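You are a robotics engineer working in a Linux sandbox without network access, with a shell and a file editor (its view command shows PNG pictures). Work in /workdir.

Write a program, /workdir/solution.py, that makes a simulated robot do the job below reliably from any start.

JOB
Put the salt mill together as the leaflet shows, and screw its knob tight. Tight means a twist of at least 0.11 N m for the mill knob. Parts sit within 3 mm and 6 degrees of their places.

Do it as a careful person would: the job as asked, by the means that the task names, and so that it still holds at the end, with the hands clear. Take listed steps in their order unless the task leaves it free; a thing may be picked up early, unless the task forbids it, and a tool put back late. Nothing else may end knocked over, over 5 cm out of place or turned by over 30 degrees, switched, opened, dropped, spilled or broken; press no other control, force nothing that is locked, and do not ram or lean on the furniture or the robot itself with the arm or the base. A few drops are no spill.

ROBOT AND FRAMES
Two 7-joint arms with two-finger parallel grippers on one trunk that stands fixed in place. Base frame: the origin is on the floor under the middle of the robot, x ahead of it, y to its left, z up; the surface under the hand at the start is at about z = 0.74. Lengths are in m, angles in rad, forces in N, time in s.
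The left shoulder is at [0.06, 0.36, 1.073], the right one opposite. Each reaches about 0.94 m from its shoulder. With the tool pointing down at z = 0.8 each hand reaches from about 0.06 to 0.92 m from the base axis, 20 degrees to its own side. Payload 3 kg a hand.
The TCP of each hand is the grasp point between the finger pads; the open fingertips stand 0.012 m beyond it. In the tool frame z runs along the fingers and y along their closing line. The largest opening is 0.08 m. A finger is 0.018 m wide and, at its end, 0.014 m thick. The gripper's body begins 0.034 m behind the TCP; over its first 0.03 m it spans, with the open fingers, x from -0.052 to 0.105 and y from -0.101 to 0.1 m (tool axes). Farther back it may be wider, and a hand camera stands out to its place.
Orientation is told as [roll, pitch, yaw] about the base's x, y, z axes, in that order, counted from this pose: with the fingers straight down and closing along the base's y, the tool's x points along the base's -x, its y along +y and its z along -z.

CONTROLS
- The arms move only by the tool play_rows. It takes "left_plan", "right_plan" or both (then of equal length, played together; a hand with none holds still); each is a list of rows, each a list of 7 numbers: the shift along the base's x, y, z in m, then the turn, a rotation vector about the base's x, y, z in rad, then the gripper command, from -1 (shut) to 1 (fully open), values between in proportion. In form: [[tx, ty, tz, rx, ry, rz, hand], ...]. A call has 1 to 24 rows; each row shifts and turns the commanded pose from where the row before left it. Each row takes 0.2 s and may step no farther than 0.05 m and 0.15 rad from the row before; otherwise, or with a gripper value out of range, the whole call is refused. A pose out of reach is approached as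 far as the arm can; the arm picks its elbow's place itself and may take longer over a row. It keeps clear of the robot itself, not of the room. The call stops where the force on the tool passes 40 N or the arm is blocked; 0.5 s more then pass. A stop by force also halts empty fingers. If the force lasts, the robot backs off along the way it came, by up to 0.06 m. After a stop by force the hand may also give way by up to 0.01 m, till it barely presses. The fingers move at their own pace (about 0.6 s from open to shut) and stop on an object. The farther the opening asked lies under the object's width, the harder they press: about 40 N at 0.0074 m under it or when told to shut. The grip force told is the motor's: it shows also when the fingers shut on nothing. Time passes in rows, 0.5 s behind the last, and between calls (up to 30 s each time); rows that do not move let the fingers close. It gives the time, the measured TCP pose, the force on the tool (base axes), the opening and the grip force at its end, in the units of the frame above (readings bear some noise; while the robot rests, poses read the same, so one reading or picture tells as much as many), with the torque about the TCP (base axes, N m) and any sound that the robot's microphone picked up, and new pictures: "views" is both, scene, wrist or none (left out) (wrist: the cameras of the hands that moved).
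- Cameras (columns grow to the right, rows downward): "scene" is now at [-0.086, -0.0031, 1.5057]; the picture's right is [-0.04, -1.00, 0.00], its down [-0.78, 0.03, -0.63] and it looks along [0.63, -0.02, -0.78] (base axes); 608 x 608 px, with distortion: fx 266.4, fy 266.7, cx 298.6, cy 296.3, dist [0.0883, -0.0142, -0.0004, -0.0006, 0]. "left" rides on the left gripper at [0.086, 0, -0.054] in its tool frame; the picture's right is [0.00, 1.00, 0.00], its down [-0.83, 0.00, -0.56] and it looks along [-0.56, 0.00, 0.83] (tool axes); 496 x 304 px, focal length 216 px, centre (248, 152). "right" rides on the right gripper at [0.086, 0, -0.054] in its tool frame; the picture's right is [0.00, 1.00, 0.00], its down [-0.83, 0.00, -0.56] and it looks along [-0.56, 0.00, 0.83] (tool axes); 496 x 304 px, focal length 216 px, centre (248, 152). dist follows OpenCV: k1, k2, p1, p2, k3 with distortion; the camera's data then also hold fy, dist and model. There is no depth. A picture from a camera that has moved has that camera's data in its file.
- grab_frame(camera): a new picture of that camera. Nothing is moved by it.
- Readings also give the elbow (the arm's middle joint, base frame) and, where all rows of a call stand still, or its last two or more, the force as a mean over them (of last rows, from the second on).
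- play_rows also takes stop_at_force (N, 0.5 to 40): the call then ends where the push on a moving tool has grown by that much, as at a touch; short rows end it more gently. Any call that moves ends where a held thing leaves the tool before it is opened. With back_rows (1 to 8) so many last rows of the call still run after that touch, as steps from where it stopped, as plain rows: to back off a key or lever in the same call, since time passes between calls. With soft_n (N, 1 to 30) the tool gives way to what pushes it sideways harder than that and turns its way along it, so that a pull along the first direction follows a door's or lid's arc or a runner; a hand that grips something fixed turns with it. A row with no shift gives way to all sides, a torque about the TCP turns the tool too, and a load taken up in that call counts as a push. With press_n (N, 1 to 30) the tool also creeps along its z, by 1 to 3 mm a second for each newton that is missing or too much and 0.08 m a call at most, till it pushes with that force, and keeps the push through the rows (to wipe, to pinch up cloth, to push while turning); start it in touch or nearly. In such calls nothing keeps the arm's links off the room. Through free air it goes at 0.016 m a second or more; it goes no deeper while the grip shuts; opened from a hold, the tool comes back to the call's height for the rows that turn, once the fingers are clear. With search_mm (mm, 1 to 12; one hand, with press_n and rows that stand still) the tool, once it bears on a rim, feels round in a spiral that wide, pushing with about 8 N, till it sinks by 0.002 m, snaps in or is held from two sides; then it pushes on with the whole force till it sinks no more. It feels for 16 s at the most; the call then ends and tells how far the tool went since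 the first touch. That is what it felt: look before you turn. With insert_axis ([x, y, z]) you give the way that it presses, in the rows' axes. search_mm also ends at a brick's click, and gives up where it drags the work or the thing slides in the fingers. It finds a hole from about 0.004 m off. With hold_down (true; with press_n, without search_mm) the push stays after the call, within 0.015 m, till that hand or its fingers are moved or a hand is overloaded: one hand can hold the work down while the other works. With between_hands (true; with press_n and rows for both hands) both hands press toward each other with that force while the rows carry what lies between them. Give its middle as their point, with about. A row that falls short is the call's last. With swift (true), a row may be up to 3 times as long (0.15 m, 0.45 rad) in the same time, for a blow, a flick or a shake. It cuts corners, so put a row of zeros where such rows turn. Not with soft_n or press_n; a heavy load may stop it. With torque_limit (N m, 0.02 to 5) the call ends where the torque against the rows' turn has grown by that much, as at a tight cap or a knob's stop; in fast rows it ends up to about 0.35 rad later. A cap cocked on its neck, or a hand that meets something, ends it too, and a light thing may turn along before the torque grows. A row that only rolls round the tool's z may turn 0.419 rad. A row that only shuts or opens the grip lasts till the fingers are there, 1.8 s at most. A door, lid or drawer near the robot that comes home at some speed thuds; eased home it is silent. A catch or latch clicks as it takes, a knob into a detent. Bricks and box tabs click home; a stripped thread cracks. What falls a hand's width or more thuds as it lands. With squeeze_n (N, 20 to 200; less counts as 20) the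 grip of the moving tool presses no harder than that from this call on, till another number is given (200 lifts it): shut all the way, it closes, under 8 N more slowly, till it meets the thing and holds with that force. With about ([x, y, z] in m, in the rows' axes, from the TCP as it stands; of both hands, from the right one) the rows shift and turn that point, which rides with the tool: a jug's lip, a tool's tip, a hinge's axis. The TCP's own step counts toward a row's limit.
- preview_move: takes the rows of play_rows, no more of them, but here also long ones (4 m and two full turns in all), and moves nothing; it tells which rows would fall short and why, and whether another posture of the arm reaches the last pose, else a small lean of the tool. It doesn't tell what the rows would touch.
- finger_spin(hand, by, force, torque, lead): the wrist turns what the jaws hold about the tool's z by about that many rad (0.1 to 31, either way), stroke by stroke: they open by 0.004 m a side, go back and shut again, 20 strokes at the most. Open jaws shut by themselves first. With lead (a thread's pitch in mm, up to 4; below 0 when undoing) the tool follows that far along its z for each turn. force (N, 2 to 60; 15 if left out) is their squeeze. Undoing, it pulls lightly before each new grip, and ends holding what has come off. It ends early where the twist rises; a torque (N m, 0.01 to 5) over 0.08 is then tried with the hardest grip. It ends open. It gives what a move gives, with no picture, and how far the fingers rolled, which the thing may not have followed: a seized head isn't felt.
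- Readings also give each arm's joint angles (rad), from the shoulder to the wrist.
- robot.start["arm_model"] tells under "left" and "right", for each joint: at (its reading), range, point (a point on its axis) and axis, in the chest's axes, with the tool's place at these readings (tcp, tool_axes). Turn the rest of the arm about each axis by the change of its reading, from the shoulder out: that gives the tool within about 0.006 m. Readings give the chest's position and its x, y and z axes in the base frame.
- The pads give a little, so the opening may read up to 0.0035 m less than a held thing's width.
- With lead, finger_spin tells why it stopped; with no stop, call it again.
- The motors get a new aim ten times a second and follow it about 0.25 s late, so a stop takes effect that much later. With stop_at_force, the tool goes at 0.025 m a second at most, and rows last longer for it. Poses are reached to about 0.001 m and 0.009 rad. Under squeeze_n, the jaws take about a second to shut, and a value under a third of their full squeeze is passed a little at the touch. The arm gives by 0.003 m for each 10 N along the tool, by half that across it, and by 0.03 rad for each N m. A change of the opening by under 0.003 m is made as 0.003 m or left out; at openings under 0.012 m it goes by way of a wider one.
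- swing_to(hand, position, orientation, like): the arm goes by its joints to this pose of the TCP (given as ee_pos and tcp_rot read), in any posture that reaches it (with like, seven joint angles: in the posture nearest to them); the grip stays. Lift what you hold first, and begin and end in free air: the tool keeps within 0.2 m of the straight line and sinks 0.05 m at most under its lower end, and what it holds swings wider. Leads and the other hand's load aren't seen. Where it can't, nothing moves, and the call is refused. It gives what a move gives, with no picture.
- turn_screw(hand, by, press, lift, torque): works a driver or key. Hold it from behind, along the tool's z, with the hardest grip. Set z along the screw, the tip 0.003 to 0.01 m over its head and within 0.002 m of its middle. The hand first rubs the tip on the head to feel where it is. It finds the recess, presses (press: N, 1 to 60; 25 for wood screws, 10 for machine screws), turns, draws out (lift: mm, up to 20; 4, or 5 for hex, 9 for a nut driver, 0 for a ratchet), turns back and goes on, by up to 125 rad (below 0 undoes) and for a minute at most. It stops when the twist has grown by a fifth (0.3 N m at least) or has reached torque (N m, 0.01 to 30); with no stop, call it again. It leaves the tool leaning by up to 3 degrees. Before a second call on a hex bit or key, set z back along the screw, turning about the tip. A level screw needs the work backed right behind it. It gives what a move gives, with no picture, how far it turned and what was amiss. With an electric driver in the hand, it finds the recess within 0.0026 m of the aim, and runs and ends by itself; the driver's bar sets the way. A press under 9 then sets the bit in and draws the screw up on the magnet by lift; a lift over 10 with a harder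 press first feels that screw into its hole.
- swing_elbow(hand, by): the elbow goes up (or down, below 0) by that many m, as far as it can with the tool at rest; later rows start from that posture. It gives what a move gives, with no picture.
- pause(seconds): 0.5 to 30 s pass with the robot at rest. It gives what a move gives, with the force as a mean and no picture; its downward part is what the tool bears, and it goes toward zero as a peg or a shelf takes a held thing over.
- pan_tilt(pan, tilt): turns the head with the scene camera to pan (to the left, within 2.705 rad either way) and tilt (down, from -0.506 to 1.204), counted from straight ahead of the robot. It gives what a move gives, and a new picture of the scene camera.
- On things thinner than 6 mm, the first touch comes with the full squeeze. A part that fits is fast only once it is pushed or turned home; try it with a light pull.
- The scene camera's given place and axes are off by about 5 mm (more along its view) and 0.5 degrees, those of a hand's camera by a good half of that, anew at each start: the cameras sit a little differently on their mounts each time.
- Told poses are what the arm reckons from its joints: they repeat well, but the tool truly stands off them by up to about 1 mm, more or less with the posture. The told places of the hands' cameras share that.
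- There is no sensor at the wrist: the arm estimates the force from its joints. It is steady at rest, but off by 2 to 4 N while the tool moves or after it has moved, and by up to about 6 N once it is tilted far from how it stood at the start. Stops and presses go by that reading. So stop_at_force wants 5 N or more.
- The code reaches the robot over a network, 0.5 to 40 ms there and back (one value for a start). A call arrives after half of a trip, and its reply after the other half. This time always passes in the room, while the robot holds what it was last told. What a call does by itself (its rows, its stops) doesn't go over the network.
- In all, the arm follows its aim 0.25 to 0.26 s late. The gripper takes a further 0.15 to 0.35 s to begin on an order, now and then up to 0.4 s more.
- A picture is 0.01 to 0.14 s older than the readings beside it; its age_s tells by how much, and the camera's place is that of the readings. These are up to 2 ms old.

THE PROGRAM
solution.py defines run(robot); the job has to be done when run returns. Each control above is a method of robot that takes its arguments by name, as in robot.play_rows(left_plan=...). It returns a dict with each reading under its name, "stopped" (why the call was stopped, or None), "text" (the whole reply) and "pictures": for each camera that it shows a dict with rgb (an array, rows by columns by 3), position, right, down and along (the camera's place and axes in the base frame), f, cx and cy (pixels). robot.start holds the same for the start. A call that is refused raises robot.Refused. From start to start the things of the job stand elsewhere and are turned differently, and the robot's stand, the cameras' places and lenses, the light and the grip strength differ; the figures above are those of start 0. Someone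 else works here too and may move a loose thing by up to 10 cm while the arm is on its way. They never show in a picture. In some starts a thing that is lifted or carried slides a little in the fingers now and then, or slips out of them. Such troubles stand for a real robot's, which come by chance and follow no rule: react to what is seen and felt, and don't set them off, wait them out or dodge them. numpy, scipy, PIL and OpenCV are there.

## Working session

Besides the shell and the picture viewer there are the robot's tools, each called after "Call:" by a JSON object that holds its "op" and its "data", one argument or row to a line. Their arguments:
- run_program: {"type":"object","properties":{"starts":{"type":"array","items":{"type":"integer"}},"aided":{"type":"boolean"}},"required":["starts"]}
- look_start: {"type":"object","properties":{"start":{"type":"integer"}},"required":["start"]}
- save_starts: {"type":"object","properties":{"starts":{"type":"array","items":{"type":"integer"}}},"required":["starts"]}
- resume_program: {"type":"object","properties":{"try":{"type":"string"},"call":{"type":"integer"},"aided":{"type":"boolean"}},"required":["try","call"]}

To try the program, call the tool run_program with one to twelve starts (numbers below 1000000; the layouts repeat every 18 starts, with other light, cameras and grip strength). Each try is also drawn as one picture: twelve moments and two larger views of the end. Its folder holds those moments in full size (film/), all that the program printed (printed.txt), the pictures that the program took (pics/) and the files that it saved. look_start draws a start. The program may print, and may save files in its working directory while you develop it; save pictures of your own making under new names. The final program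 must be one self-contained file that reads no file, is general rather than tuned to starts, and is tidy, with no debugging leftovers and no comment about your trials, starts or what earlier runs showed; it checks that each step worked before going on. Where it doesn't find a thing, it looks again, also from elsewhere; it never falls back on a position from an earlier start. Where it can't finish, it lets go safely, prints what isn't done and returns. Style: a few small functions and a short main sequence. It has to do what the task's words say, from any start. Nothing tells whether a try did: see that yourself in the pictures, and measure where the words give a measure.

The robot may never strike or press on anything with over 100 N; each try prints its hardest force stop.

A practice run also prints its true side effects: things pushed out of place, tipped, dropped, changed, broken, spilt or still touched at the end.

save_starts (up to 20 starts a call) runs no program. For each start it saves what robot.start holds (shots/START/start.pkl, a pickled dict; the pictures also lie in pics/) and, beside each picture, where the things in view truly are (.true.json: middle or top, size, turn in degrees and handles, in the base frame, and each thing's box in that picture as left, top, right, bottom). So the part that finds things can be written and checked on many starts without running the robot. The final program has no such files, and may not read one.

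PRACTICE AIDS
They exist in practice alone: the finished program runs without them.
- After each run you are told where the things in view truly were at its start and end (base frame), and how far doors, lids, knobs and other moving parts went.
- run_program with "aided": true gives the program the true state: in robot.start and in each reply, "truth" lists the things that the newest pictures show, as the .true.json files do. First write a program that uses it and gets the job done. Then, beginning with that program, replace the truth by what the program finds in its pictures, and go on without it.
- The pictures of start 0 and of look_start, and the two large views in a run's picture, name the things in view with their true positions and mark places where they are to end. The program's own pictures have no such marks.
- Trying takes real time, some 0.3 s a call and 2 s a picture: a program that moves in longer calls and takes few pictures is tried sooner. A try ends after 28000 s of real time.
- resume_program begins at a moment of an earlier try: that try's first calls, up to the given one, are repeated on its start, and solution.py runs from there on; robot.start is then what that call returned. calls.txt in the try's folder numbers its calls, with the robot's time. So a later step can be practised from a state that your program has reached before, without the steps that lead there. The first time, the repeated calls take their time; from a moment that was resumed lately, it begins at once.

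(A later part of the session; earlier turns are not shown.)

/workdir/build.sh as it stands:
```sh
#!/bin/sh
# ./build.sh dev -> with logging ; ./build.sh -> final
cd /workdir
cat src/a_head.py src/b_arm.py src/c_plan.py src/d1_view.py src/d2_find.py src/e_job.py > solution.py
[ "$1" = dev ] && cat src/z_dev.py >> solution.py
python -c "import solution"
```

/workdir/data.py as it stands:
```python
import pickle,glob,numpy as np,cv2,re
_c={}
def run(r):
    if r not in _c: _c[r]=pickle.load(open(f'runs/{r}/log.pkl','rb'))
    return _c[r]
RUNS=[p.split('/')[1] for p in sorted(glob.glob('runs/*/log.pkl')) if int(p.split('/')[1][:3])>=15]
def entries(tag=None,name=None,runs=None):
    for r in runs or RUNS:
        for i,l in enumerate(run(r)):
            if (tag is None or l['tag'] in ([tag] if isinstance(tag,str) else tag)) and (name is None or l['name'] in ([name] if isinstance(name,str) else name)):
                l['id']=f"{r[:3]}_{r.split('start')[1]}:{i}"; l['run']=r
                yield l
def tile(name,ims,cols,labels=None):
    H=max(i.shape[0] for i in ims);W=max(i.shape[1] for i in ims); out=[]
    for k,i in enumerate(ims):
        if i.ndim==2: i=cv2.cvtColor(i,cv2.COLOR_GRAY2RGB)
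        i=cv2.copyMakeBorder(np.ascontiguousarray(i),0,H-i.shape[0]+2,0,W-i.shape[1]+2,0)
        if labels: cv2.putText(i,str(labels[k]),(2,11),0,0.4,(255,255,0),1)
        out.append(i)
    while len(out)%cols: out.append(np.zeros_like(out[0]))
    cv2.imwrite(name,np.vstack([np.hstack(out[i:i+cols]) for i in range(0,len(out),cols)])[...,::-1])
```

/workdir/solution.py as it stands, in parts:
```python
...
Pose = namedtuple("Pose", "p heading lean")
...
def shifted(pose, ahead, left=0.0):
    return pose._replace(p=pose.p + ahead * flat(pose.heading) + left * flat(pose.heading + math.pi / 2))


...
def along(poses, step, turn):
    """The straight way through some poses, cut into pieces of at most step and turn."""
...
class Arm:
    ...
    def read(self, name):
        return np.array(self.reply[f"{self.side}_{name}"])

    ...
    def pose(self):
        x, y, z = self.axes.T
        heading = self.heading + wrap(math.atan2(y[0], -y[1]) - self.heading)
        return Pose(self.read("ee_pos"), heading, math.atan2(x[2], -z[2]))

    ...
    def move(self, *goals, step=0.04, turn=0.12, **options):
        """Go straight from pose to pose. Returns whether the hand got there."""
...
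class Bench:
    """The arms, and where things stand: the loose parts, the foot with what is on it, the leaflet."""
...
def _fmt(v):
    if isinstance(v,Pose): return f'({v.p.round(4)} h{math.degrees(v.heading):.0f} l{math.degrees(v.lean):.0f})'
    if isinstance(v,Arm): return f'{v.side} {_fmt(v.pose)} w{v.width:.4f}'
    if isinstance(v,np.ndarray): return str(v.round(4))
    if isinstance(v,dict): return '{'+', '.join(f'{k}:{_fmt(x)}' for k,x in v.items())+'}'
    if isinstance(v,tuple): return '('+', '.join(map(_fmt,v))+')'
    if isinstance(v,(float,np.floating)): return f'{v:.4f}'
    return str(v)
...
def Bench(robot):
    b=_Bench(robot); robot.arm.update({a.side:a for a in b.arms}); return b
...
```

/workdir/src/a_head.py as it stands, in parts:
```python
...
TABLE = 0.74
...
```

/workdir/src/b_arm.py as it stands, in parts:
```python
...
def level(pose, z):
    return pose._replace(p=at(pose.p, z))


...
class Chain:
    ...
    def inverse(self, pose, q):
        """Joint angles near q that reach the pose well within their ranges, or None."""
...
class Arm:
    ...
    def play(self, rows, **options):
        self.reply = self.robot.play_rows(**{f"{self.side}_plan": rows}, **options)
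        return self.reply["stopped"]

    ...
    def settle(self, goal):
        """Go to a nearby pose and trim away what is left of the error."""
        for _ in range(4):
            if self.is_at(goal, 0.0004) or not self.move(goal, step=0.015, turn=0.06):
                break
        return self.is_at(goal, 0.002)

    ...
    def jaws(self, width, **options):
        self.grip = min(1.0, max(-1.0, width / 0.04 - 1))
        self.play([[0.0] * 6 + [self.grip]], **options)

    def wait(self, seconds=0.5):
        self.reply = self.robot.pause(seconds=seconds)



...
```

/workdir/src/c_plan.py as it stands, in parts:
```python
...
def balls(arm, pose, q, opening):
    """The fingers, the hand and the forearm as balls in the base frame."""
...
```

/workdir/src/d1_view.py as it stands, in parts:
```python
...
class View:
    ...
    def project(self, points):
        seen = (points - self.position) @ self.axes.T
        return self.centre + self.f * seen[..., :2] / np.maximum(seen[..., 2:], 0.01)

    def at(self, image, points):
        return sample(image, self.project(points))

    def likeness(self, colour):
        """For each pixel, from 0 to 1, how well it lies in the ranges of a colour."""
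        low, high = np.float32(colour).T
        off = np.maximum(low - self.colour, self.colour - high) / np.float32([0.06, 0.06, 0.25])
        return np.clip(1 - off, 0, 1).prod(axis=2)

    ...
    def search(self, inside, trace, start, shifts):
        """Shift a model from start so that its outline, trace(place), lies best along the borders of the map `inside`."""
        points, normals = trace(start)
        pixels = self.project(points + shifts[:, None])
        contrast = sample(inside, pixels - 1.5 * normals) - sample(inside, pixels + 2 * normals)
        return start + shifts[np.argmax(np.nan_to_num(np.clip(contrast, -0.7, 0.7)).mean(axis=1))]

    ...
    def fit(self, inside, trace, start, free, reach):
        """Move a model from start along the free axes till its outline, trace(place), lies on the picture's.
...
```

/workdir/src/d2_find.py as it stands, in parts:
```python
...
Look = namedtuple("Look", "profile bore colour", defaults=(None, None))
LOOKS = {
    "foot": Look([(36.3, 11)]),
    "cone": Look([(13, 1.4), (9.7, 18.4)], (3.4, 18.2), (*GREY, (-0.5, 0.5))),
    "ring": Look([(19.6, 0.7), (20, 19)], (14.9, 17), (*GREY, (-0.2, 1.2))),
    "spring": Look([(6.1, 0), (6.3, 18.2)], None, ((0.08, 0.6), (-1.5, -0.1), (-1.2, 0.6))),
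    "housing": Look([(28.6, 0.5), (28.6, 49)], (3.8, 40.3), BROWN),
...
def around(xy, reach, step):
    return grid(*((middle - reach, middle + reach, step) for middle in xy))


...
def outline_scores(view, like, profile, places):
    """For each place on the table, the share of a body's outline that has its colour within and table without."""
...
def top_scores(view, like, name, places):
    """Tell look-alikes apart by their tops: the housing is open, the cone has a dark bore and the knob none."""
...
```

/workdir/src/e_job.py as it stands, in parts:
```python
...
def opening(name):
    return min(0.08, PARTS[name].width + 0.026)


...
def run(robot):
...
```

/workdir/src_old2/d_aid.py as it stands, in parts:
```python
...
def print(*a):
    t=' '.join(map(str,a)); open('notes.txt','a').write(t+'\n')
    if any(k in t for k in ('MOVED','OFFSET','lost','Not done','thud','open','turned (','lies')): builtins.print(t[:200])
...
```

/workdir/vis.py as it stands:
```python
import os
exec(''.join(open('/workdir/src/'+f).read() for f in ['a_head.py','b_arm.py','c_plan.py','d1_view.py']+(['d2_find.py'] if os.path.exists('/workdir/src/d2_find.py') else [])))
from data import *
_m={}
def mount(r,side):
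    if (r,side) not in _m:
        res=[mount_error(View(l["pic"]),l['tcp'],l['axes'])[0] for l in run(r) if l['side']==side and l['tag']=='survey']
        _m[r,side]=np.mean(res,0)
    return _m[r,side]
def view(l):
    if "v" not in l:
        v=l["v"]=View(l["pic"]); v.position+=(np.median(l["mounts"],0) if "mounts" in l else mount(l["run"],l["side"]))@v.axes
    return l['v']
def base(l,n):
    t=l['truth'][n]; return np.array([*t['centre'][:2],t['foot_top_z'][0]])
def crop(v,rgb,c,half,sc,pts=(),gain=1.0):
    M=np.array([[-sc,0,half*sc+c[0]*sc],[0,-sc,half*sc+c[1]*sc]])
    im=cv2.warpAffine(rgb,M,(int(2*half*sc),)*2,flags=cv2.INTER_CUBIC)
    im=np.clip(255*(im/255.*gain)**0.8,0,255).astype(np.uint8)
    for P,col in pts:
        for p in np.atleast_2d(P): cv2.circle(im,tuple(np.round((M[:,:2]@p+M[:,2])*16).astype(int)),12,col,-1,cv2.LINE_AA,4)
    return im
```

```bash
cd /workdir && echo S8; grep -n -B12 -A3 -m1 TROUBLE runs/019_start8/notes.txt | cut -c1-330; echo S13; grep -n -A400 -m1 "pick knob" runs/019_start13/notes.txt | grep -v -e find_card -e find_front -e find_parts | cut -c1-230 | head -70
```

```text
S8
125-441s   [54] find_seat head -> 0.0009  | [0.401, 0.061] z0.866 t0 y57.0
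126-441s   [54] check_seat head -> None  | [0.401, 0.061] z0.866 t0 y57.0
127-452s       [55] sight knob -> 0.0014 right ([ 0.5719 -0.3279  0.9854] h139 l0) w0.0518 | [0.573, -0.327] z0.74 t0 y-16.0
128-455s       [56] sight knob -> 0.0013 right ([ 0.5707 -0.3281  0.7996] h139 l-0) w0.0518 | [0.573, -0.327] z0.74 t0 y-16.0
129-458s      [56] approach knob -> (right ([ 0.5723 -0.3278  0.7997] h138 l-0) w0.0518, ([ 0.5718 -0.3274  0.755 ] h139 l0))  | [0.573, -0.327] z0.74 t0 y-16.0
130-468s     [56] pick knob -> right ([ 0.5718 -0.3273  0.9845] h139 l0) w0.0235  | [0.573, -0.327] z0.97 t1 y-18.0
131-478s       [57] sight foot -> 0.0007 left ([0.5051 0.1319 0.985 ] h214 l82) w0.0799 | [0.401, 0.062] z0.74 t0 y-131.0
132-478s      [57] come_to_mill  -> (left ([0.5051 0.1319 0.985 ] h214 l82) w0.0799, ([0.4015 0.0619 0.985 ] h214 l82))  | [0.401, 0.062] z0.74 t0 y-131.0
133-488s     [57] steady  -> None left ([0.4032 0.0626 0.7901] h214 l82) w0.0562 | [0.401, 0.062] z0.74 t0 y-131.0
134-494s      [58] find_held knob -> ([ 0.0006  0.0006 -0.015 ], 0.1153)  | [0.401, 0.064] z0.971 t0 y59.0
135-496s      [59] find_tip  -> [0.4009 0.0609]  | [0.401, 0.062] z0.74 t0 y-131.0
136-496s      [59] find_held knob -> ([ 0.0003  0.0008 -0.015 ], 0.2944)  | [0.474, 0.041] z0.92 t1 y59.0
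137:497s [59] TROUBLE in [('screw_knob', ''), ('set_knob', ''), ('thread', ''), ('aim', '')] Trouble('the knob slipped out or met something')
138-499s [59] TROUBLE in [('withdraw', '')] Trouble("the right hand doesn't get through: no clear way")
139-500s [59] TROUBLE in [('withdraw', '')] Trouble("the right hand doesn't get through: no clear way")
140-502s [59] TROUBLE in [('withdraw', '')] Trouble("the right hand doesn't get through: no clear way")
S13
136:473s     [61] pick knob -> left ([ 0.5334 -0.2502  0.9839] h188 l-0) w0.0237  | [0.533, -0.25] z0.969 t0 y29.0
137-486s       [62] sight foot -> 0.0020 right ([0.4459 0.0286 0.9844] h133 l82) w0.0795 | [0.361, 0.119] z0.74 t0 y109.0
138-486s      [62] come_to_mill  -> (right ([0.4459 0.0286 0.9844] h133 l82) w0.0795, ([0.3625 0.1183 0.985 ] h133 l82))  | [0.361, 0.119] z0.74 t0 y109.0
139-495s     [62] steady  -> None right ([0.3637 0.1176 0.7855] h133 l82) w0.0562 | [0.361, 0.119] z0.74 t0 y109.0
140-502s [62] TROUBLE in [('screw_knob', ''), ('set_knob', '')] Trouble("the left hand doesn't get through: no clear way")
141-528s    [62] put_aside  -> None left ([ 0.5197 -0.0305  0.9847] h215 l-0) w0.0396 | [0.361, 0.12] z0.74 t0 y109.0
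142-528s   [62] withdraw  -> None  | [0.361, 0.12] z0.74 t0 y109.0
146-551s   [66] survey  -> None  | [0.361, 0.12] z0.74 t0 y109.0
147-564s       [67] sight knob -> 0.0023 left ([ 0.5206 -0.0271  0.9853] h215 l0) w0.0518 | [0.519, -0.03] z0.74 t0 y56.0
148-566s       [68] sight knob -> 0.0004 left ([ 0.5191 -0.0299  0.7999] h215 l0) w0.0518 | [0.519, -0.03] z0.74 t0 y56.0
149-566s      [68] approach knob -> (left ([ 0.5191 -0.0299  0.7999] h215 l0) w0.0518, ([ 0.5192 -0.0298  0.755 ] h215 l0))  | [0.519, -0.03] z0.74 t0 y56.0
150-574s     [68] pick knob -> left ([ 0.5188 -0.029   0.9852] h215 l0) w0.0237  | [0.519, -0.029] z0.971 t0 y57.0
151-585s       [69] sight foot -> 0.0055 right ([0.3919 0.     0.9847] h102 l82) w0.0799 | [0.361, 0.12] z0.74 t0 y109.0
152-585s      [69] come_to_mill  -> (right ([0.3919 0.     0.9847] h102 l82) w0.0799, ([0.3616 0.1182 0.985 ] h103 l82))  | [0.361, 0.12] z0.74 t0 y109.0
153-594s     [69] steady  -> None right ([0.362  0.1169 0.7892] h103 l83) w0.0559 | [0.361, 0.12] z0.74 t0 y109.0
154-602s [69] TROUBLE in [('screw_knob', ''), ('set_knob', '')] Trouble("the left hand doesn't get through: no clear way")
155-627s    [69] put_aside  -> None left ([ 0.5193 -0.0299  0.9841] h214 l-0) w0.0396 | [0.361, 0.12] z0.74 t0 y109.0
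156-627s   [69] withdraw  -> None  | [0.361, 0.12] z0.74 t0 y109.0
160-652s   [73] survey  -> None  | [0.361, 0.12] z0.74 t0 y109.0
161-665s       [74] sight knob -> 0.0030 left ([ 0.5234 -0.0274  0.9851] h215 l-0) w0.0518 | [0.52, -0.03] z0.74 t0 y56.0
162-668s       [75] sight knob -> 0.0008 left ([ 0.5207 -0.0296  0.8001] h215 l0) w0.0518 | [0.52, -0.03] z0.74 t0 y56.0
163-670s      [75] approach knob -> (left ([ 0.5205 -0.0297  0.8011] h215 l0) w0.0518, ([ 0.5197 -0.0295  0.755 ] h215 l0))  | [0.52, -0.03] z0.74 t0 y56.0
164-681s     [75] pick knob -> left ([ 0.5203 -0.0296  0.9858] h215 l0) w0.0237  | [0.52, -0.03] z0.971 t0 y57.0
165-691s       [76] sight foot -> 0.0038 right ([ 0.392  -0.0015  0.9855] h103 l82) w0.0799 | [0.361, 0.12] z0.74 t0 y109.0
166-691s      [76] come_to_mill  -> (right ([ 0.392  -0.0015  0.9855] h103 l82) w0.0799, ([0.3617 0.1181 0.985 ] h103 l82))  | [0.361, 0.12] z0.74 t0 y109.0
167-701s     [76] steady  -> None right ([0.3628 0.116  0.7894] h102 l83) w0.0559 | [0.361, 0.12] z0.74 t0 y109.0
168-707s [76] TROUBLE in [('screw_knob', ''), ('set_knob', '')] Trouble("the left hand doesn't get through: no clear way")
169-713s     play_rows ['stops so far: 1, the hardest at 51 N', 'stopped in row 1 (right hand): the force on the tool passed its limit at 51 N (the readings are from after the stop); the commanded pose is now the me']
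170-714s     play_rows ['stops so far: 1, the hardest at 51 N']
171-716s     play_rows ['stops so far: 1, the hardest at 51 N']
172-720s     play_rows ['stops so far: 1, the hardest at 51 N']
173-725s     play_rows ['stops so far: 1, the hardest at 51 N']
174-726s     play_rows ['stops so far: 1, the hardest at 51 N']
175-728s     play_rows ['stops so far: 1, the hardest at 51 N']
176-729s     play_rows ['stops so far: 1, the hardest at 51 N']
177-732s     play_rows ['stops so far: 1, the hardest at 51 N']
178-732s    [76] put_aside  -> None left ([ 0.5197 -0.0296  0.9847] h215 l0) w0.0396 | [0.361, 0.12] z0.74 t0 y109.0
179-732s   [76] withdraw  -> None  | [0.361, 0.12] z0.74 t0 y109.0
180-735s     play_rows ['stops so far: 1, the hardest at 51 N']
181-736s     play_rows ['stops so far: 1, the hardest at 51 N']
182-737s     pause ['stops so far: 1, the hardest at 51 N']
183-739s     play_rows ['stops so far: 1, the hardest at 51 N']
184-740s     play_rows ['stops so far: 1, the hardest at 51 N']
185-741s     pause ['stops so far: 1, the hardest at 51 N']
186-746s     play_rows ['stops so far: 1, the hardest at 51 N']
187-749s     play_rows ['stops so far: 1, the hardest at 51 N']
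188-750s     play_rows ['stops so far: 1, the hardest at 51 N']
189-750s     pause ['stops so far: 1, the hardest at 51 N']
190-753s     play_rows ['stops so far: 1, the hardest at 51 N']
191-754s     play_rows ['stops so far: 1, the hardest at 51 N']
192-755s     pause ['stops so far: 1, the hardest at 51 N']
196-755s   [80] survey  -> None  | [0.361, 0.12] z0.74 t0 y109.0
197-760s     play_rows ['stops so far: 1, the hardest at 51 N']
198-765s     play_rows ['stops so far: 1, the hardest at 51 N']
199-766s     play_rows ['stops so far: 1, the hardest at 51 N']
200-766s     play_rows ['stops so far: 1, the hardest at 51 N']
201-768s     pause ['stops so far: 1, the hardest at 51 N']
202-768s       [81] sight knob -> 0.0026 left ([ 0.5198 -0.0329  0.9849] h214 l-0) w0.0518 | [0.52, -0.03] z0.74 t0 y57.0
203-769s     play_rows ['stops so far: 1, the hardest at 51 N']
204-770s     pause ['stops so far: 1, the hardest at 51 N']
205-770s       [82] sight knob -> 0.0012 left ([ 0.5215 -0.0298  0.8002] h214 l-0) w0.0518 | [0.52, -0.03] z0.74 t0 y57.0
206-771s     play_rows ['stops so far: 1, the hardest at 51 N']
207-772s     play_rows ['stops so far: 1, the hardest at 51 N']
208-772s     play_rows ['stops so far: 1, the hardest at 51 N']
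209-773s     play_rows ['stops so far: 1, the hardest at 51 N']
210-773s      [82] approach knob -> (left ([ 0.5202 -0.0297  0.8002] h215 l0) w0.0518, ([ 0.5197 -0.0299  0.755 ] h215 l0))  | [0.52, -0.03] z0.74 t0 y57.0
211-775s     play_rows ['stops so far: 1, the hardest at 51 N']
212-776s     play_rows ['stops so far: 1, the hardest at 51 N']
213-777s     play_rows ['stops so far: 1, the hardest at 51 N']
214-778s     play_rows ['stops so far: 1, the hardest at 51 N']
```

```bash
cd /workdir && python - <<'E'
from vis import *
ims=[];lab=[]
for r,i in (('019_start2',20),('019_start2',21),('019_start13',6),('019_start3',57),('019_start3',58),('019_start3',59),('019_start8',59),('019_start8',58)):
    l=run(r)[i]; ims.append(np.ascontiguousarray(l['pic']['rgb'][::-1,::-1])); lab.append(f"{r} {i} {l['tag']} {l['name']}")
    print(r,i,l['name'],l['tcp'].round(3),l['truth'][l['name']]['centre'],l['truth'][l['name']]['foot_top_z'],l['name'] in l['seen'])
tile('v/a.png',ims,3,lab)
E
grep -B3 -m1 TROUBLE runs/019_start2/notes.txt | cut -c1-200;  grep -B3 -m1 TROUBLE runs/019_start13/notes.txt | cut -c1-200; grep -h "find_held knob" runs/019*/notes.txt | cut -c1-120
```

```text
019_start2 20 spring [ 0.699 -0.032  0.985] [0.698, -0.032, 0.749] [0.74, 0.759] True
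019_start2 21 spring [ 0.699 -0.03   0.802] [0.653, -0.056, 0.749] [0.74, 0.759] True
019_start13 6 cone [0.75  0.062 0.985] [0.747, 0.062, 0.749] [0.74, 0.759] True
019_start3 57 foot [ 0.423 -0.002  0.986] [0.441, 0.121, 0.821] [0.74, 0.903] True
019_start3 58 knob [0.44  0.12  0.985] [0.441, 0.12, 0.98] [0.97, 0.989] True
019_start3 59 knob [0.483 0.058 0.939] [0.484, 0.058, 0.934] [0.924, 0.943] True
019_start8 59 knob [0.473 0.04  0.935] [0.474, 0.041, 0.93] [0.92, 0.939] True
019_start8 58 knob [0.401 0.062 0.986] [0.401, 0.064, 0.98] [0.971, 0.989] True
166s   [19] find_seat ring -> 0.0041  | [0.462, -0.001] z0.754 t0 y131.0
166s   [19] check_seat ring -> None  | [0.462, -0.001] z0.754 t0 y131.0
182s      [20] sight spring -> 0.0008 left ([ 0.6991 -0.0316  0.9854] h28 l45) w0.0392 | [0.698, -0.032] z0.74 t0 y143.0
185s [21] TROUBLE in [('put_on', 'spring'), ('pick', 'spring'), ('approach', 'spring'), ('sight', 'spring')] Trouble("the spring isn't where it was")
47s    [5] approach foot -> (left ([ 0.5962 -0.1185  0.9241] h214 l0) w0.0318, ([ 0.5965 -0.1191  0.879 ] h214 l0))  | [0.596, -0.119] z0.74 t0 y99.0
53s   [5] pick foot -> left ([ 0.5965 -0.1193  0.9852] h214 l0) w0.0059  | [0.596, -0.119] z0.846 t0 y99.0
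61s   [5] put_aside  -> None left ([0.36   0.1208 0.9853] h216 l0) w0.0218 | [0.361, 0.12] z0.74 t0 y102.0
71s [6] TROUBLE in [('put_on', 'cone'), ('pick', 'cone'), ('approach', 'cone'), ('sight', 'cone')] Trouble("the cone isn't where it was")
479s      [58] find_held knob -> ([-0.0005 -0.0006 -0.015 ], 0.0413)  | [0.4, 0.031] z0.97 t0 y-48.0
482s      [59] find_held knob -> ([-0.001  -0.0002 -0.015 ], 0.3778)  | [0.47, 0.006] z0.922 t0 y-48.0
484s      [60] find_held knob -> ([-0.0007  0.0002 -0.015 ], 0.1947)  | [0.404, 0.105] z0.92 t0 y-48.0
487s      [61] find_held knob -> ([-0.0006 -0.0001 -0.015 ], 0.1459)  | [0.435, 0.104] z0.921 t0 y-48.0
812s      [84] find_held knob -> ([ 0.0003 -0.0015 -0.015 ], 0.1463)  | [0.362, 0.117] z0.969 t0 y-61.0
814s      [85] find_held knob -> ([ 0.0001 -0.001  -0.015 ], 0.1506)  | [0.307, 0.066] z0.922 t0 y-62.0
816s      [86] find_held knob -> ([ 0.0001 -0.0009 -0.015 ], 0.1453)  | [0.427, 0.079] z0.92 t0 y-61.0
507s      [64] find_held knob -> ([ 0.0001  0.0005 -0.015 ], 0.2000)  | [0.462, -0.001] z0.97 t0 y-177.0
510s      [65] find_held knob -> ([ 0.0008  0.0004 -0.015 ], 0.1463)  | [0.528, -0.035] z0.921 t0 y-177.0
512s      [66] find_held knob -> ([ 0.0004  0.0004 -0.015 ], 0.1886)  | [0.475, 0.072] z0.922 t0 y-177.0
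481s      [58] find_held knob -> ([ 0.008  -0.0004 -0.018 ], 0.2265)  | [0.441, 0.12] z0.97 t0 y3.0
483s      [59] find_held knob -> ([ 0.0036 -0.0002 -0.0253], 0.3058)  | [0.484, 0.058] z0.924 t0 y3.0
486s      [60] find_held knob -> ([ 0.0005 -0.0001 -0.015 ], 0.3567)  | [0.489, 0.178] z0.925 t0 y3.0
494s      [58] find_held knob -> ([ 0.0006  0.0006 -0.015 ], 0.1153)  | [0.401, 0.064] z0.971 t0 y59.0
496s      [59] find_held knob -> ([ 0.0003  0.0008 -0.015 ], 0.2944)  | [0.474, 0.041] z0.92 t1 y59.0
434s      [56] find_held knob -> ([-0.0003  0.     -0.015 ], 0.1767)  | [0.417, 0.053] z0.97 t1 y146.0
437s      [57] find_held knob -> ([-0.      0.0004 -0.015 ], 0.3167)  | [0.488, 0.029] z0.921 t0 y145.0
439s      [58] find_held knob -> ([-0.0003 -0.0002 -0.015 ], 0.2774)  | [0.425, 0.121] z0.921 t1 y145.0
```

View /workdir/v/a.png

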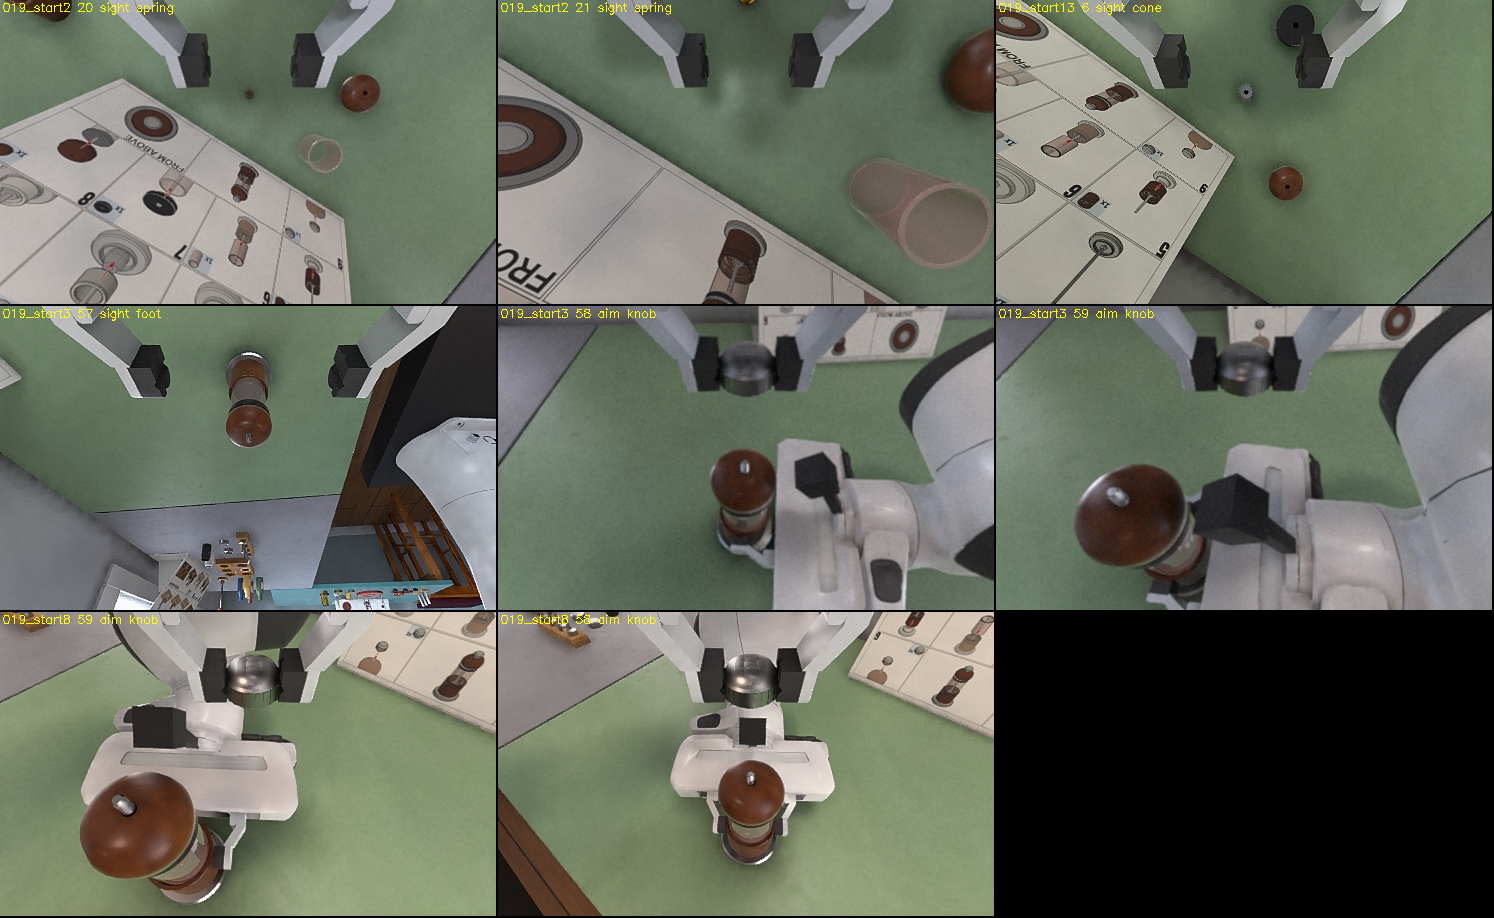

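```bash
cd /workdir && awk '$2>486 && $2<501' runs/019_start8/calls.txt | tr '\n' ';'; echo; awk '$2>494 && $2<510' runs/019_start13/calls.txt | tr '\n' ';'; echo;  awk '$2>700 && $2<716' runs/019_start13/calls.txt | tr '\n' ';'; grep -m1 "passed its limit" runs/019_start13/notes.txt; python - <<'E'
from vis import *
l=run('019_start13')[6]; v=view(l); xy=np.array(l['truth']['cone']['centre'][:2])
P=around(xy,0.006,0.002); like=v.likeness(LOOKS['cone'].colour)
print(outline_scores(v,like,LOOKS['cone'].profile,P).reshape(7,7).round(2)); print(top_scores(v,like,'cone',P).reshape(7,7).round(2))
print(v.fit(v.solid, partial(v.outline, Look(LOOKS['cone'].profile)), at(xy, TABLE), np.eye(3)[:2], 5))
c=v.project(at(xy,TABLE+.01)); 
g=lambda m:np.uint8(np.clip(m,0,1)*255)[...,None].repeat(3,2)
tile('v/a.png',[crop(v,x,c,25,8) for x in (l['pic']['rgb'],g(like),g(v.solid),g(v.colour[...,2]/2+.5))],4)
x,y=c.round().astype(int); print(v.colour[y,x-10:x+11].T.round(2))
E
```

```text
386 487.8 s play_rows;387 492.6 s play_rows;388 493.6 s pause;389 493.6 s grab_frame;390 494.8 s play_rows;391 495.8 s pause;392 495.8 s grab_frame;393 496.7 s play_rows;394 498.1 s play_rows;395 498.9 s play_rows;396 499.6 s play_rows;397 500.4 s play_rows;
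401 495.3 s play_rows;402 500.9 s play_rows;403 502.0 s play_rows;404 506.7 s play_rows;405 507.8 s play_rows;406 508.9 s play_rows;
515 700.6 s play_rows;516 706.1 s play_rows;517 707.4 s play_rows;518 711.6 s play_rows;519 712.6 s play_rows;520 713.7 s play_rows;521 715.6 s play_rows;713s     play_rows ['stops so far: 1, the hardest at 51 N', 'stopped in row 1 (right hand): the force on the tool passed its limit at 51 N (the readings are from after the stop); the commanded pose is now the me']
[[0.32 0.45 0.54 0.5  0.38 0.26 0.17]
 [0.42 0.7  0.92 0.79 0.56 0.31 0.21]
 [0.46 0.81 0.98 0.91 0.61 0.36 0.23]
 [0.41 0.64 0.84 0.8  0.48 0.29 0.2 ]
 [0.29 0.43 0.52 0.44 0.31 0.24 0.17]
 [0.21 0.27 0.29 0.28 0.23 0.18 0.14]
 [0.15 0.18 0.18 0.21 0.18 0.14 0.1 ]]
[[0.   0.   0.02 0.   0.   0.   0.  ]
 [0.   0.   1.   1.   0.88 0.   0.  ]
 [0.   1.   1.   1.   1.   0.   0.  ]
 [0.   1.   1.   1.   1.   0.   0.  ]
 [0.   0.   0.   0.32 0.   0.   0.  ]
 [0.   0.   0.   0.   0.   0.   0.  ]
 [0.   0.   0.   0.   0.   0.   0.26]]
(array([0.74678043, 0.05805254, 0.74      ]), np.float32(0.5647638))
[[-0.    0.02  0.05  0.07  0.09  0.13  0.14  0.14  0.14  0.13  0.14  0.15
   0.15  0.15  0.14  0.13  0.12  0.09  0.07  0.04  0.02]
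 [ 0.01  0.04  0.09  0.15  0.19  0.23  0.24  0.25  0.24  0.24  0.24  0.24
   0.24  0.25  0.25  0.24  0.21  0.16  0.11  0.07  0.03]
 [-0.17 -0.22 -0.34 -0.41 -0.29  0.02  0.08  0.07 -0.09 -0.74 -1.32 -1.15
  -0.46 -0.06 -0.01 -0.04 -0.16 -0.28 -0.3  -0.25 -0.22]]
```

View /workdir/v/a.png

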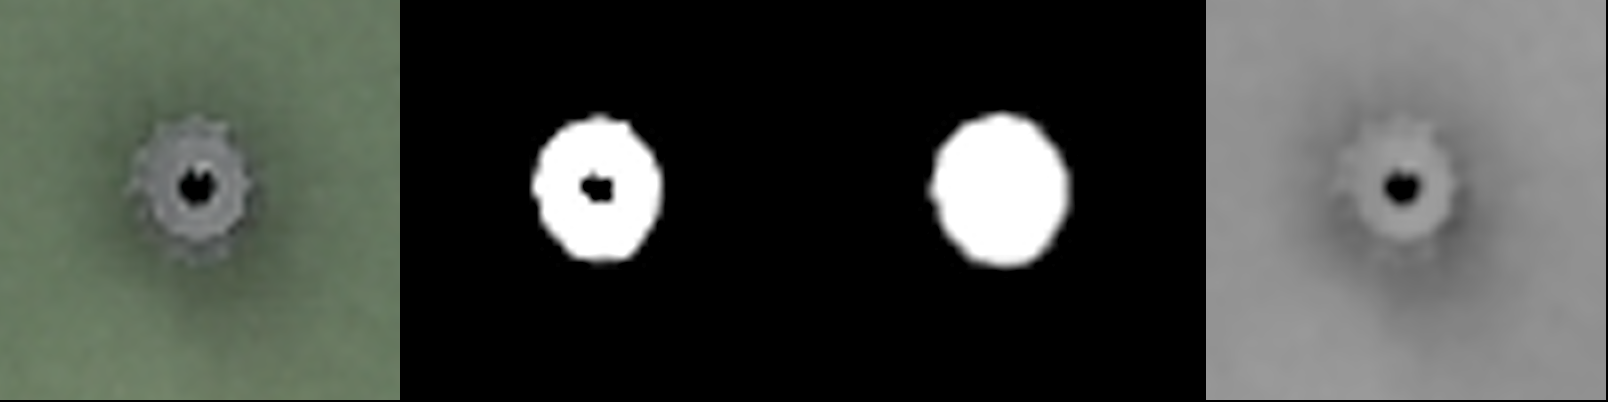

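```bash
cd /workdir && cat > dbg.sh <<'E'
#!/bin/sh
# ./dbg.sh body.py -> solution.py = dev build + body (defines _run)
cd /workdir; ./build.sh dev; cat $1 >> solution.py; python -c "import solution"
E
chmod +x dbg.sh; cat > body.py <<'E'
def _run(robot):
    b=Bench(robot); L,R=b.arms; R.grip=-1
    print(_fmt(R),R.read('joint angles'),_fmt(L),L.read('joint angles'))
    over=Pose(at((0.401,0.062),0.936),R.pose.heading,0.0)
    g=shifted(over,-0.045,-0.06)
    ps=along([R.pose,g],0.04,0.12)
    print(robot.preview_move(right_plan=[[*(q.p-p.p).tolist(),0,0,0,-1] for p,q in zip(ps,ps[1:])])['text'])
    print(R.move(g),_fmt(R),_fmt(g)); print(R.reply['text'])
E
./dbg.sh body.py
```

```text
(no output)
```

Call:
{"op": "resume_program", "data": {
  "try": "019_start8",
  "call": 392,
  "aided": true
}}

```text
start 8: the program ran to its end; ended at 497 s after 2 calls; force stops 0; side effects: mill housing is still touched; mill knob is still touched; picture: runs/020_start8/film.png
truly, at the start (base frame, m): mill foot middle [0.551, -0.178, 0.821], turned -143.0 degrees; grinding cone middle [0.662, -0.039, 0.749], turned -16.0 degrees; grinding ring middle [0.691, -0.103, 0.75], turned -37.0 degrees; mill spring middle [0.668, 0.188, 0.749], turned 59.0 degrees; mill housing middle [0.702, -0.421, 0.765], turned -5.0 degrees; clear barrel middle [0.59, 0.071, 0.77], turned 167.0 degrees; barrel plate middle [0.709, -0.222, 0.747], turned 106.0 degrees; mill head middle [0.523, -0.042, 0.753], turned 50.0 degrees; mill knob middle [0.573, -0.327, 0.749], turned -16.0 degrees
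truly, at the end (base frame, m): mill foot middle [0.401, 0.062, 0.821], turned -131.0 degrees; grinding cone middle [0.401, 0.062, 0.763], turned -39.0 degrees; grinding ring middle [0.401, 0.062, 0.764], turned -56.0 degrees; mill spring middle [0.4, 0.062, 0.782], turned 53.0 degrees; mill housing middle [0.401, 0.061, 0.779], turned 6.0 degrees; clear barrel middle [0.402, 0.061, 0.827], turned 164.0 degrees; barrel plate middle [0.402, 0.062, 0.858], turned 98.0 degrees; mill head middle [0.401, 0.061, 0.879], turned 57.0 degrees; mill knob middle [0.432, 0.098, 0.931], turned 59.0 degrees
right ([0.4732 0.0396 0.9354] h216 l0) w0.0235 [ 0.22   0.3    0.564  2.103 -0.223  0.799  0.286] left ([0.4032 0.0625 0.7896] h214 l82) w0.0562 [ 0.464  0.855 -0.145  1.885  0.988  1.758  0.271]
right hand would fall short: row 3, 4 (row 3: the arm would meet the other arm; short by 0.021 m and 0.0 rad; no clear posture reaches the last pose from here; it does with the tool turned by [0.262, -0.035, 0.0] rad about the base axes)
False right ([0.4313 0.0971 0.9361] h216 l0) w0.0235 ([0.4016 0.137  0.936 ] h216 l0)
clock: 497.0
left_ee_pos: [0.4033, 0.0625, 0.7896]
left_tcp_rot: [-0.035, 1.436, 0.553]
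left_ft_force: [-0.5, 0.7, 15.1]
left_still pressing with: 15
left_ft_torque: [-0.01, 0.25, -0.2]
left_width: 0.0562
left_gripper_force: 31.9
left_joint angles: [0.464, 0.855, -0.145, 1.885, 0.988, 1.758, 0.271]
left_elbow: [0.3261, 0.2398, 1.2191]
right_ee_pos: [0.4313, 0.0971, 0.9361]
right_tcp_rot: [-0.002, 0.003, 0.635]
right_ft_force: [-1.4, -0.3, 1.0]
right_ft_torque: [0.06, -0.07, -0.09]
right_width: 0.0235
right_gripper_force: 26.0
right_joint angles: [0.29, 0.353, 0.623, 2.047, -0.278, 0.829, 0.442]
right_elbow: [0.2111, -0.2649, 1.346]
right hand out of reach, approached as far as the arm can: row 3 (row 3: the arm would meet the other arm; short by 0.02 m and 0.0 rad)
right joints allow a turn about the tool's z of: [0.524, -0.524]
chest position: [-0.0001, 0.0001, 1.0729]
chest axes: [[1.0, 0.0, 0.0003], [0.0, 1.0, 0.0], [-0.0003, 0.0, 1.0]]
head pan, tilt: [-0.337, 0.935]
end 0 pictures {'cone': 0.754, 'spring': 0.773}
```

```bash
cd /workdir && cat > body.py <<'E'
def _run(robot):
    b=Bench(robot); L,R=b.arms; L.grip=-1; R.grip=-1; R.heading=1.8
    print(_fmt(R),R.read('joint angles'),R.read('ft_force'),_fmt(L),L.read('joint angles'))
    R.jaws(0.08); print(_fmt(R),R.read('joint angles'),R.read('ft_force'))
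    o=robot.r.grab_frame(camera='scene'); cv2.imwrite('a.png',o['pictures']['scene']['rgb'][...,::-1])
    print(R.move(shifted(R.pose,-0.09)),_fmt(R)); print(R.reply['text'])
    o=robot.r.grab_frame(camera='scene'); cv2.imwrite('b.png',o['pictures']['scene']['rgb'][...,::-1])
E
./dbg.sh body.py
```

```text
(no output)
```

Call:
{"op": "resume_program", "data": {
  "try": "019_start13",
  "call": 518,
  "aided": true
}}

```text
start 13: the program ran to its end; ended at 714 s after 4 calls; force stops 1, the hardest at 51 N; side effects: mill knob is still touched; picture: runs/021_start13/film.png
truly, at the start (base frame, m): mill foot middle [0.596, -0.119, 0.821], turned 99.0 degrees; grinding cone middle [0.747, 0.062, 0.749], turned 10.0 degrees; grinding ring middle [0.449, -0.004, 0.75], turned 86.0 degrees; mill spring middle [0.511, 0.125, 0.749], turned 161.0 degrees; mill housing middle [0.621, -0.377, 0.765], turned 133.0 degrees; clear barrel middle [0.722, -0.139, 0.77], turned 114.0 degrees; barrel plate middle [0.634, 0.063, 0.747], turned -153.0 degrees; mill head middle [0.823, 0.199, 0.753], turned 147.0 degrees; mill knob middle [0.534, -0.251, 0.749], turned 26.0 degrees
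truly, at the end (base frame, m): mill foot middle [0.361, 0.12, 0.821], turned 109.0 degrees; grinding cone middle [0.361, 0.12, 0.763], turned -68.0 degrees; grinding ring middle [0.361, 0.119, 0.764], turned 82.0 degrees; mill spring middle [0.362, 0.12, 0.782], turned 165.0 degrees; mill housing middle [0.362, 0.12, 0.779], turned 135.0 degrees; clear barrel middle [0.362, 0.121, 0.827], turned 141.0 degrees; barrel plate middle [0.362, 0.12, 0.858], turned 168.0 degrees; mill head middle [0.361, 0.12, 0.879], turned 48.0 degrees; mill knob middle [0.33, 0.621, 1.094], turned 62.0 degrees
right ([0.3629 0.1162 0.7882] h103 l83) w0.0559 [0.592 0.721 0.117 2.201 1.984 1.276 0.169] [-0.6 -2.  14.8] left ([0.3304 0.6204 1.1002] h220 l0) w0.0237 [ 0.03  -0.733 -0.679  2.517 -0.452  1.265  0.333]
right ([0.3632 0.1153 0.7853] h102 l82) w0.0799 [0.592 0.724 0.117 2.201 1.986 1.267 0.171] [4.3 0.5 0.8]
True right ([0.3825 0.0271 0.7853] h102 l82) w0.0799
clock: 713.8
left_ee_pos: [0.3305, 0.6205, 1.1]
left_tcp_rot: [-0.006, 0.0, 0.698]
left_ft_force: [-0.6, 1.7, -0.1]
left_ft_torque: [-0.26, 0.0, -0.15]
left_width: 0.0237
left_gripper_force: 20.4
left_joint angles: [0.03, -0.733, -0.679, 2.517, -0.452, 1.267, 0.332]
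left_elbow: [-0.1019, 0.4169, 1.351]
right_ee_pos: [0.3825, 0.0271, 0.7853]
right_tcp_rot: [0.009, 1.431, -1.345]
right_ft_force: [4.3, 1.1, -2.5]
right_ft_torque: [0.28, 0.08, 0.46]
right_width: 0.0799
right_gripper_force: 0.1
right_joint angles: [0.473, 0.679, 0.033, 2.311, 1.827, 1.37, 0.143]
right_elbow: [0.292, -0.238, 1.2671]
right joints allow a turn about the tool's z of: [1.92, -3.84]
chest position: [0.0, 0.0, 1.073]
chest axes: [[1.0, 0.0, 0.0], [0.0, 1.0, -0.0002], [0.0, 0.0002, 1.0]]
head pan, tilt: [-0.086, 0.843]
stops so far: 1, the hardest at 51 N
end 0 pictures {'cone': 0.754, 'spring': 0.773}
```

```bash
cd /workdir
cat > body.py <<'E'
def _run(robot):
    b=Bench(robot); L,R=b.arms; L.grip=-1; R.grip=-1; R.heading=1.8
    P=R.pose
    R.move(level(P,P.p[2]+0.003)); print('up',_fmt(R),R.read('ft_force'))
    R.jaws(0.08); print('open',_fmt(R),R.read('ft_force'))
    for z,lean,sq,pr,back in ((.799,82,200,15,0.002),(.799,82,200,10,0.002),(.817,86,25,15,0.002)):
        g=shifted(Pose(at((0.3616,0.1182),z),P.heading,math.radians(lean)),-back)
        R.settle(g); R.jaws(0,squeeze_n=sq); R.wait(); out=[R.pose.p[2]]
        R.play([[0.0] * 6 + [R.grip]] * 10, press_n=pr, insert_axis=[0, 0, -1], hold_down=True); out.append(R.pose.p[2])
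        for k in range(5): R.wait(30); out.append(R.pose.p[2])
        print(z,lean,sq,pr,np.round(out,4),R.width,R.read('gripper_force'),R.read('ft_force'),R.read('ft_torque'),_fmt(R))
        R.jaws(0.08); print('  open',_fmt(R),R.read('ft_force'),R.reply['stopped'])
E
./dbg.sh body.py
```

```text
(no output)
```

Call:
{"op": "resume_program", "data": {
  "try": "019_start13",
  "call": 518,
  "aided": true
}}

```text
start 13: the program ran to its end; ended at 1196 s after 37 calls; force stops 0; side effects: mill knob is still touched; picture: runs/022_start13/film.png
truly, at the start (base frame, m): mill foot middle [0.596, -0.119, 0.821], turned 99.0 degrees; grinding cone middle [0.747, 0.062, 0.749], turned 10.0 degrees; grinding ring middle [0.449, -0.004, 0.75], turned 86.0 degrees; mill spring middle [0.511, 0.125, 0.749], turned 161.0 degrees; mill housing middle [0.621, -0.377, 0.765], turned 133.0 degrees; clear barrel middle [0.722, -0.139, 0.77], turned 114.0 degrees; barrel plate middle [0.634, 0.063, 0.747], turned -153.0 degrees; mill head middle [0.823, 0.199, 0.753], turned 147.0 degrees; mill knob middle [0.534, -0.251, 0.749], turned 26.0 degrees
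truly, at the end (base frame, m): mill foot middle [0.362, 0.121, 0.821], turned 109.0 degrees; grinding cone middle [0.362, 0.121, 0.763], turned -68.0 degrees; grinding ring middle [0.362, 0.121, 0.764], turned 82.0 degrees; mill spring middle [0.362, 0.121, 0.782], turned 165.0 degrees; mill housing middle [0.362, 0.122, 0.779], turned 136.0 degrees; clear barrel middle [0.361, 0.123, 0.827], turned 142.0 degrees; barrel plate middle [0.362, 0.122, 0.858], turned 168.0 degrees; mill head middle [0.362, 0.122, 0.879], turned 49.0 degrees; mill knob middle [0.33, 0.621, 1.095], turned 62.0 degrees
up right ([0.3629 0.1162 0.7882] h103 l82) w0.0559 [2.5 0.  6.9]
open right ([0.3629 0.1162 0.7882] h103 l82) w0.0799 [ 3.8  0.8 -2.5]
0.799 82 200 15 [0.7984 0.7959 0.7959 0.7958 0.7958 0.7958 0.7957] 0.0559 19.8 [ 3.  -0.6 14.2] [0.34 0.22 0.47] right ([0.3629 0.1177 0.7957] h103 l82) w0.0559
  open right ([0.362  0.116  0.7889] h103 l82) w0.0799 [ 3.4  2.1 -1.9] None
0.799 82 200 10 [0.7987 0.7987 0.7988 0.7988 0.7987 0.7987 0.7987] 0.0559 20.4 [3.  1.2 9.9] [0.44 0.38 0.35] right ([0.3629 0.1178 0.7987] h102 l83) w0.0559
  open right ([0.3617 0.1169 0.7935] h103 l82) w0.0799 [ 3.1  2.  -2.6] None
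0.817 86 25 15 [0.8164 0.8161 0.8157 0.8156 0.8155 0.8156 0.8155] 0.047 19.0 [ 2.6  1.4 13.4] [0.41 0.11 0.44] right ([0.3628 0.1181 0.8155] h103 l87) w0.0470
  open right ([0.3616 0.1169 0.8084] h103 l86) w0.0799 [ 4.   1.7 -2.1] None
end 0 pictures {'cone': 0.754, 'spring': 0.773}
```

```bash
cd /workdir
cat > body.py <<'E'
def _run(robot):
    b=Bench(robot); L,R=b.arms; R.grip=-1
    def gap(pose,w):
        c,r=balls(R,pose,R.chain.inverse(pose,R.read('joint angles')),w); c2,r2=balls(L,L.pose,L.read('joint angles'),L.width)
        D=cdist(c,c2)-r[:,None]-r2; k=np.unravel_index(D.argmin(),D.shape); return round(D.min(),4),tuple(map(int,k))
    print('stop pose',gap(Pose(np.array([0.4313,0.0971,0.9361]),R.pose.heading,0),0.0235))
    for h in (-1.2,-0.8,-0.4,0,0.4,0.8,1.2,1.57):
        top=Pose(at((0.401,0.062),0.94),R.pose.heading-h,0.0)
        ps=along([R.pose,top],0.2,2)+[level(top,z) for z in np.arange(0.915,0.86,-0.003)]
        rows=[[*(q.p-p.p).tolist(),0,0,q.heading-p.heading,-1] for p,q in zip(ps,ps[1:])]
        t=robot.preview_move(right_plan=rows)['text']
        import re
        m=re.search(r'short: rows? (\d+)',t); z=ps[int(m.group(1))].p[2] if m else None
        print(h,z,gap(level(top,z),0.0235) if z else '',gap(level(top,0.907),0.034),t[t.find('(')+1:][:60])
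E
./dbg.sh body.py
```

```text
(no output)
```

Call:
{"op": "resume_program", "data": {
  "try": "019_start8",
  "call": 392
}}

```text
start 8: the program ran to its end; ended at 496 s after 8 calls; force stops 0; side effects: mill housing is still touched; mill knob is still touched; picture: runs/023_start8/film.png
truly, at the start (base frame, m): mill foot middle [0.551, -0.178, 0.821], turned -143.0 degrees; grinding cone middle [0.662, -0.039, 0.749], turned -16.0 degrees; grinding ring middle [0.691, -0.103, 0.75], turned -37.0 degrees; mill spring middle [0.668, 0.188, 0.749], turned 59.0 degrees; mill housing middle [0.702, -0.421, 0.765], turned -5.0 degrees; clear barrel middle [0.59, 0.071, 0.77], turned 167.0 degrees; barrel plate middle [0.709, -0.222, 0.747], turned 106.0 degrees; mill head middle [0.523, -0.042, 0.753], turned 50.0 degrees; mill knob middle [0.573, -0.327, 0.749], turned -16.0 degrees
truly, at the end (base frame, m): mill foot middle [0.401, 0.062, 0.821], turned -131.0 degrees; grinding cone middle [0.401, 0.062, 0.763], turned -39.0 degrees; grinding ring middle [0.401, 0.062, 0.764], turned -56.0 degrees; mill spring middle [0.399, 0.062, 0.782], turned 53.0 degrees; mill housing middle [0.401, 0.061, 0.779], turned 6.0 degrees; clear barrel middle [0.402, 0.061, 0.827], turned 164.0 degrees; barrel plate middle [0.402, 0.062, 0.858], turned 98.0 degrees; mill head middle [0.401, 0.061, 0.879], turned 57.0 degrees; mill knob middle [0.474, 0.041, 0.93], turned 59.0 degrees
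stop pose (np.float64(-0.0351), (46, 50))
-1.2 None  (np.float64(0.0086), (3, 40)) every row is in reach
-0.8 None  (np.float64(0.0149), (3, 40)) every row is in reach
-0.4 None  (np.float64(0.0236), (3, 40)) every row is in reach
0 None  (np.float64(0.0085), (46, 50)) every row is in reach
0.4 None  (np.float64(-0.0029), (46, 50)) every row is in reach
0.8 None  (np.float64(0.0019), (32, 51)) every row is in reach
1.2 None  (np.float64(-0.0049), (32, 51)) every row is in reach
1.57 0.94 (np.float64(0.0095), (30, 51)) (np.float64(0.007), (0, 40)) row 1: the arm would meet the other arm; short by 0.035 m an
end 0 pictures {}
```

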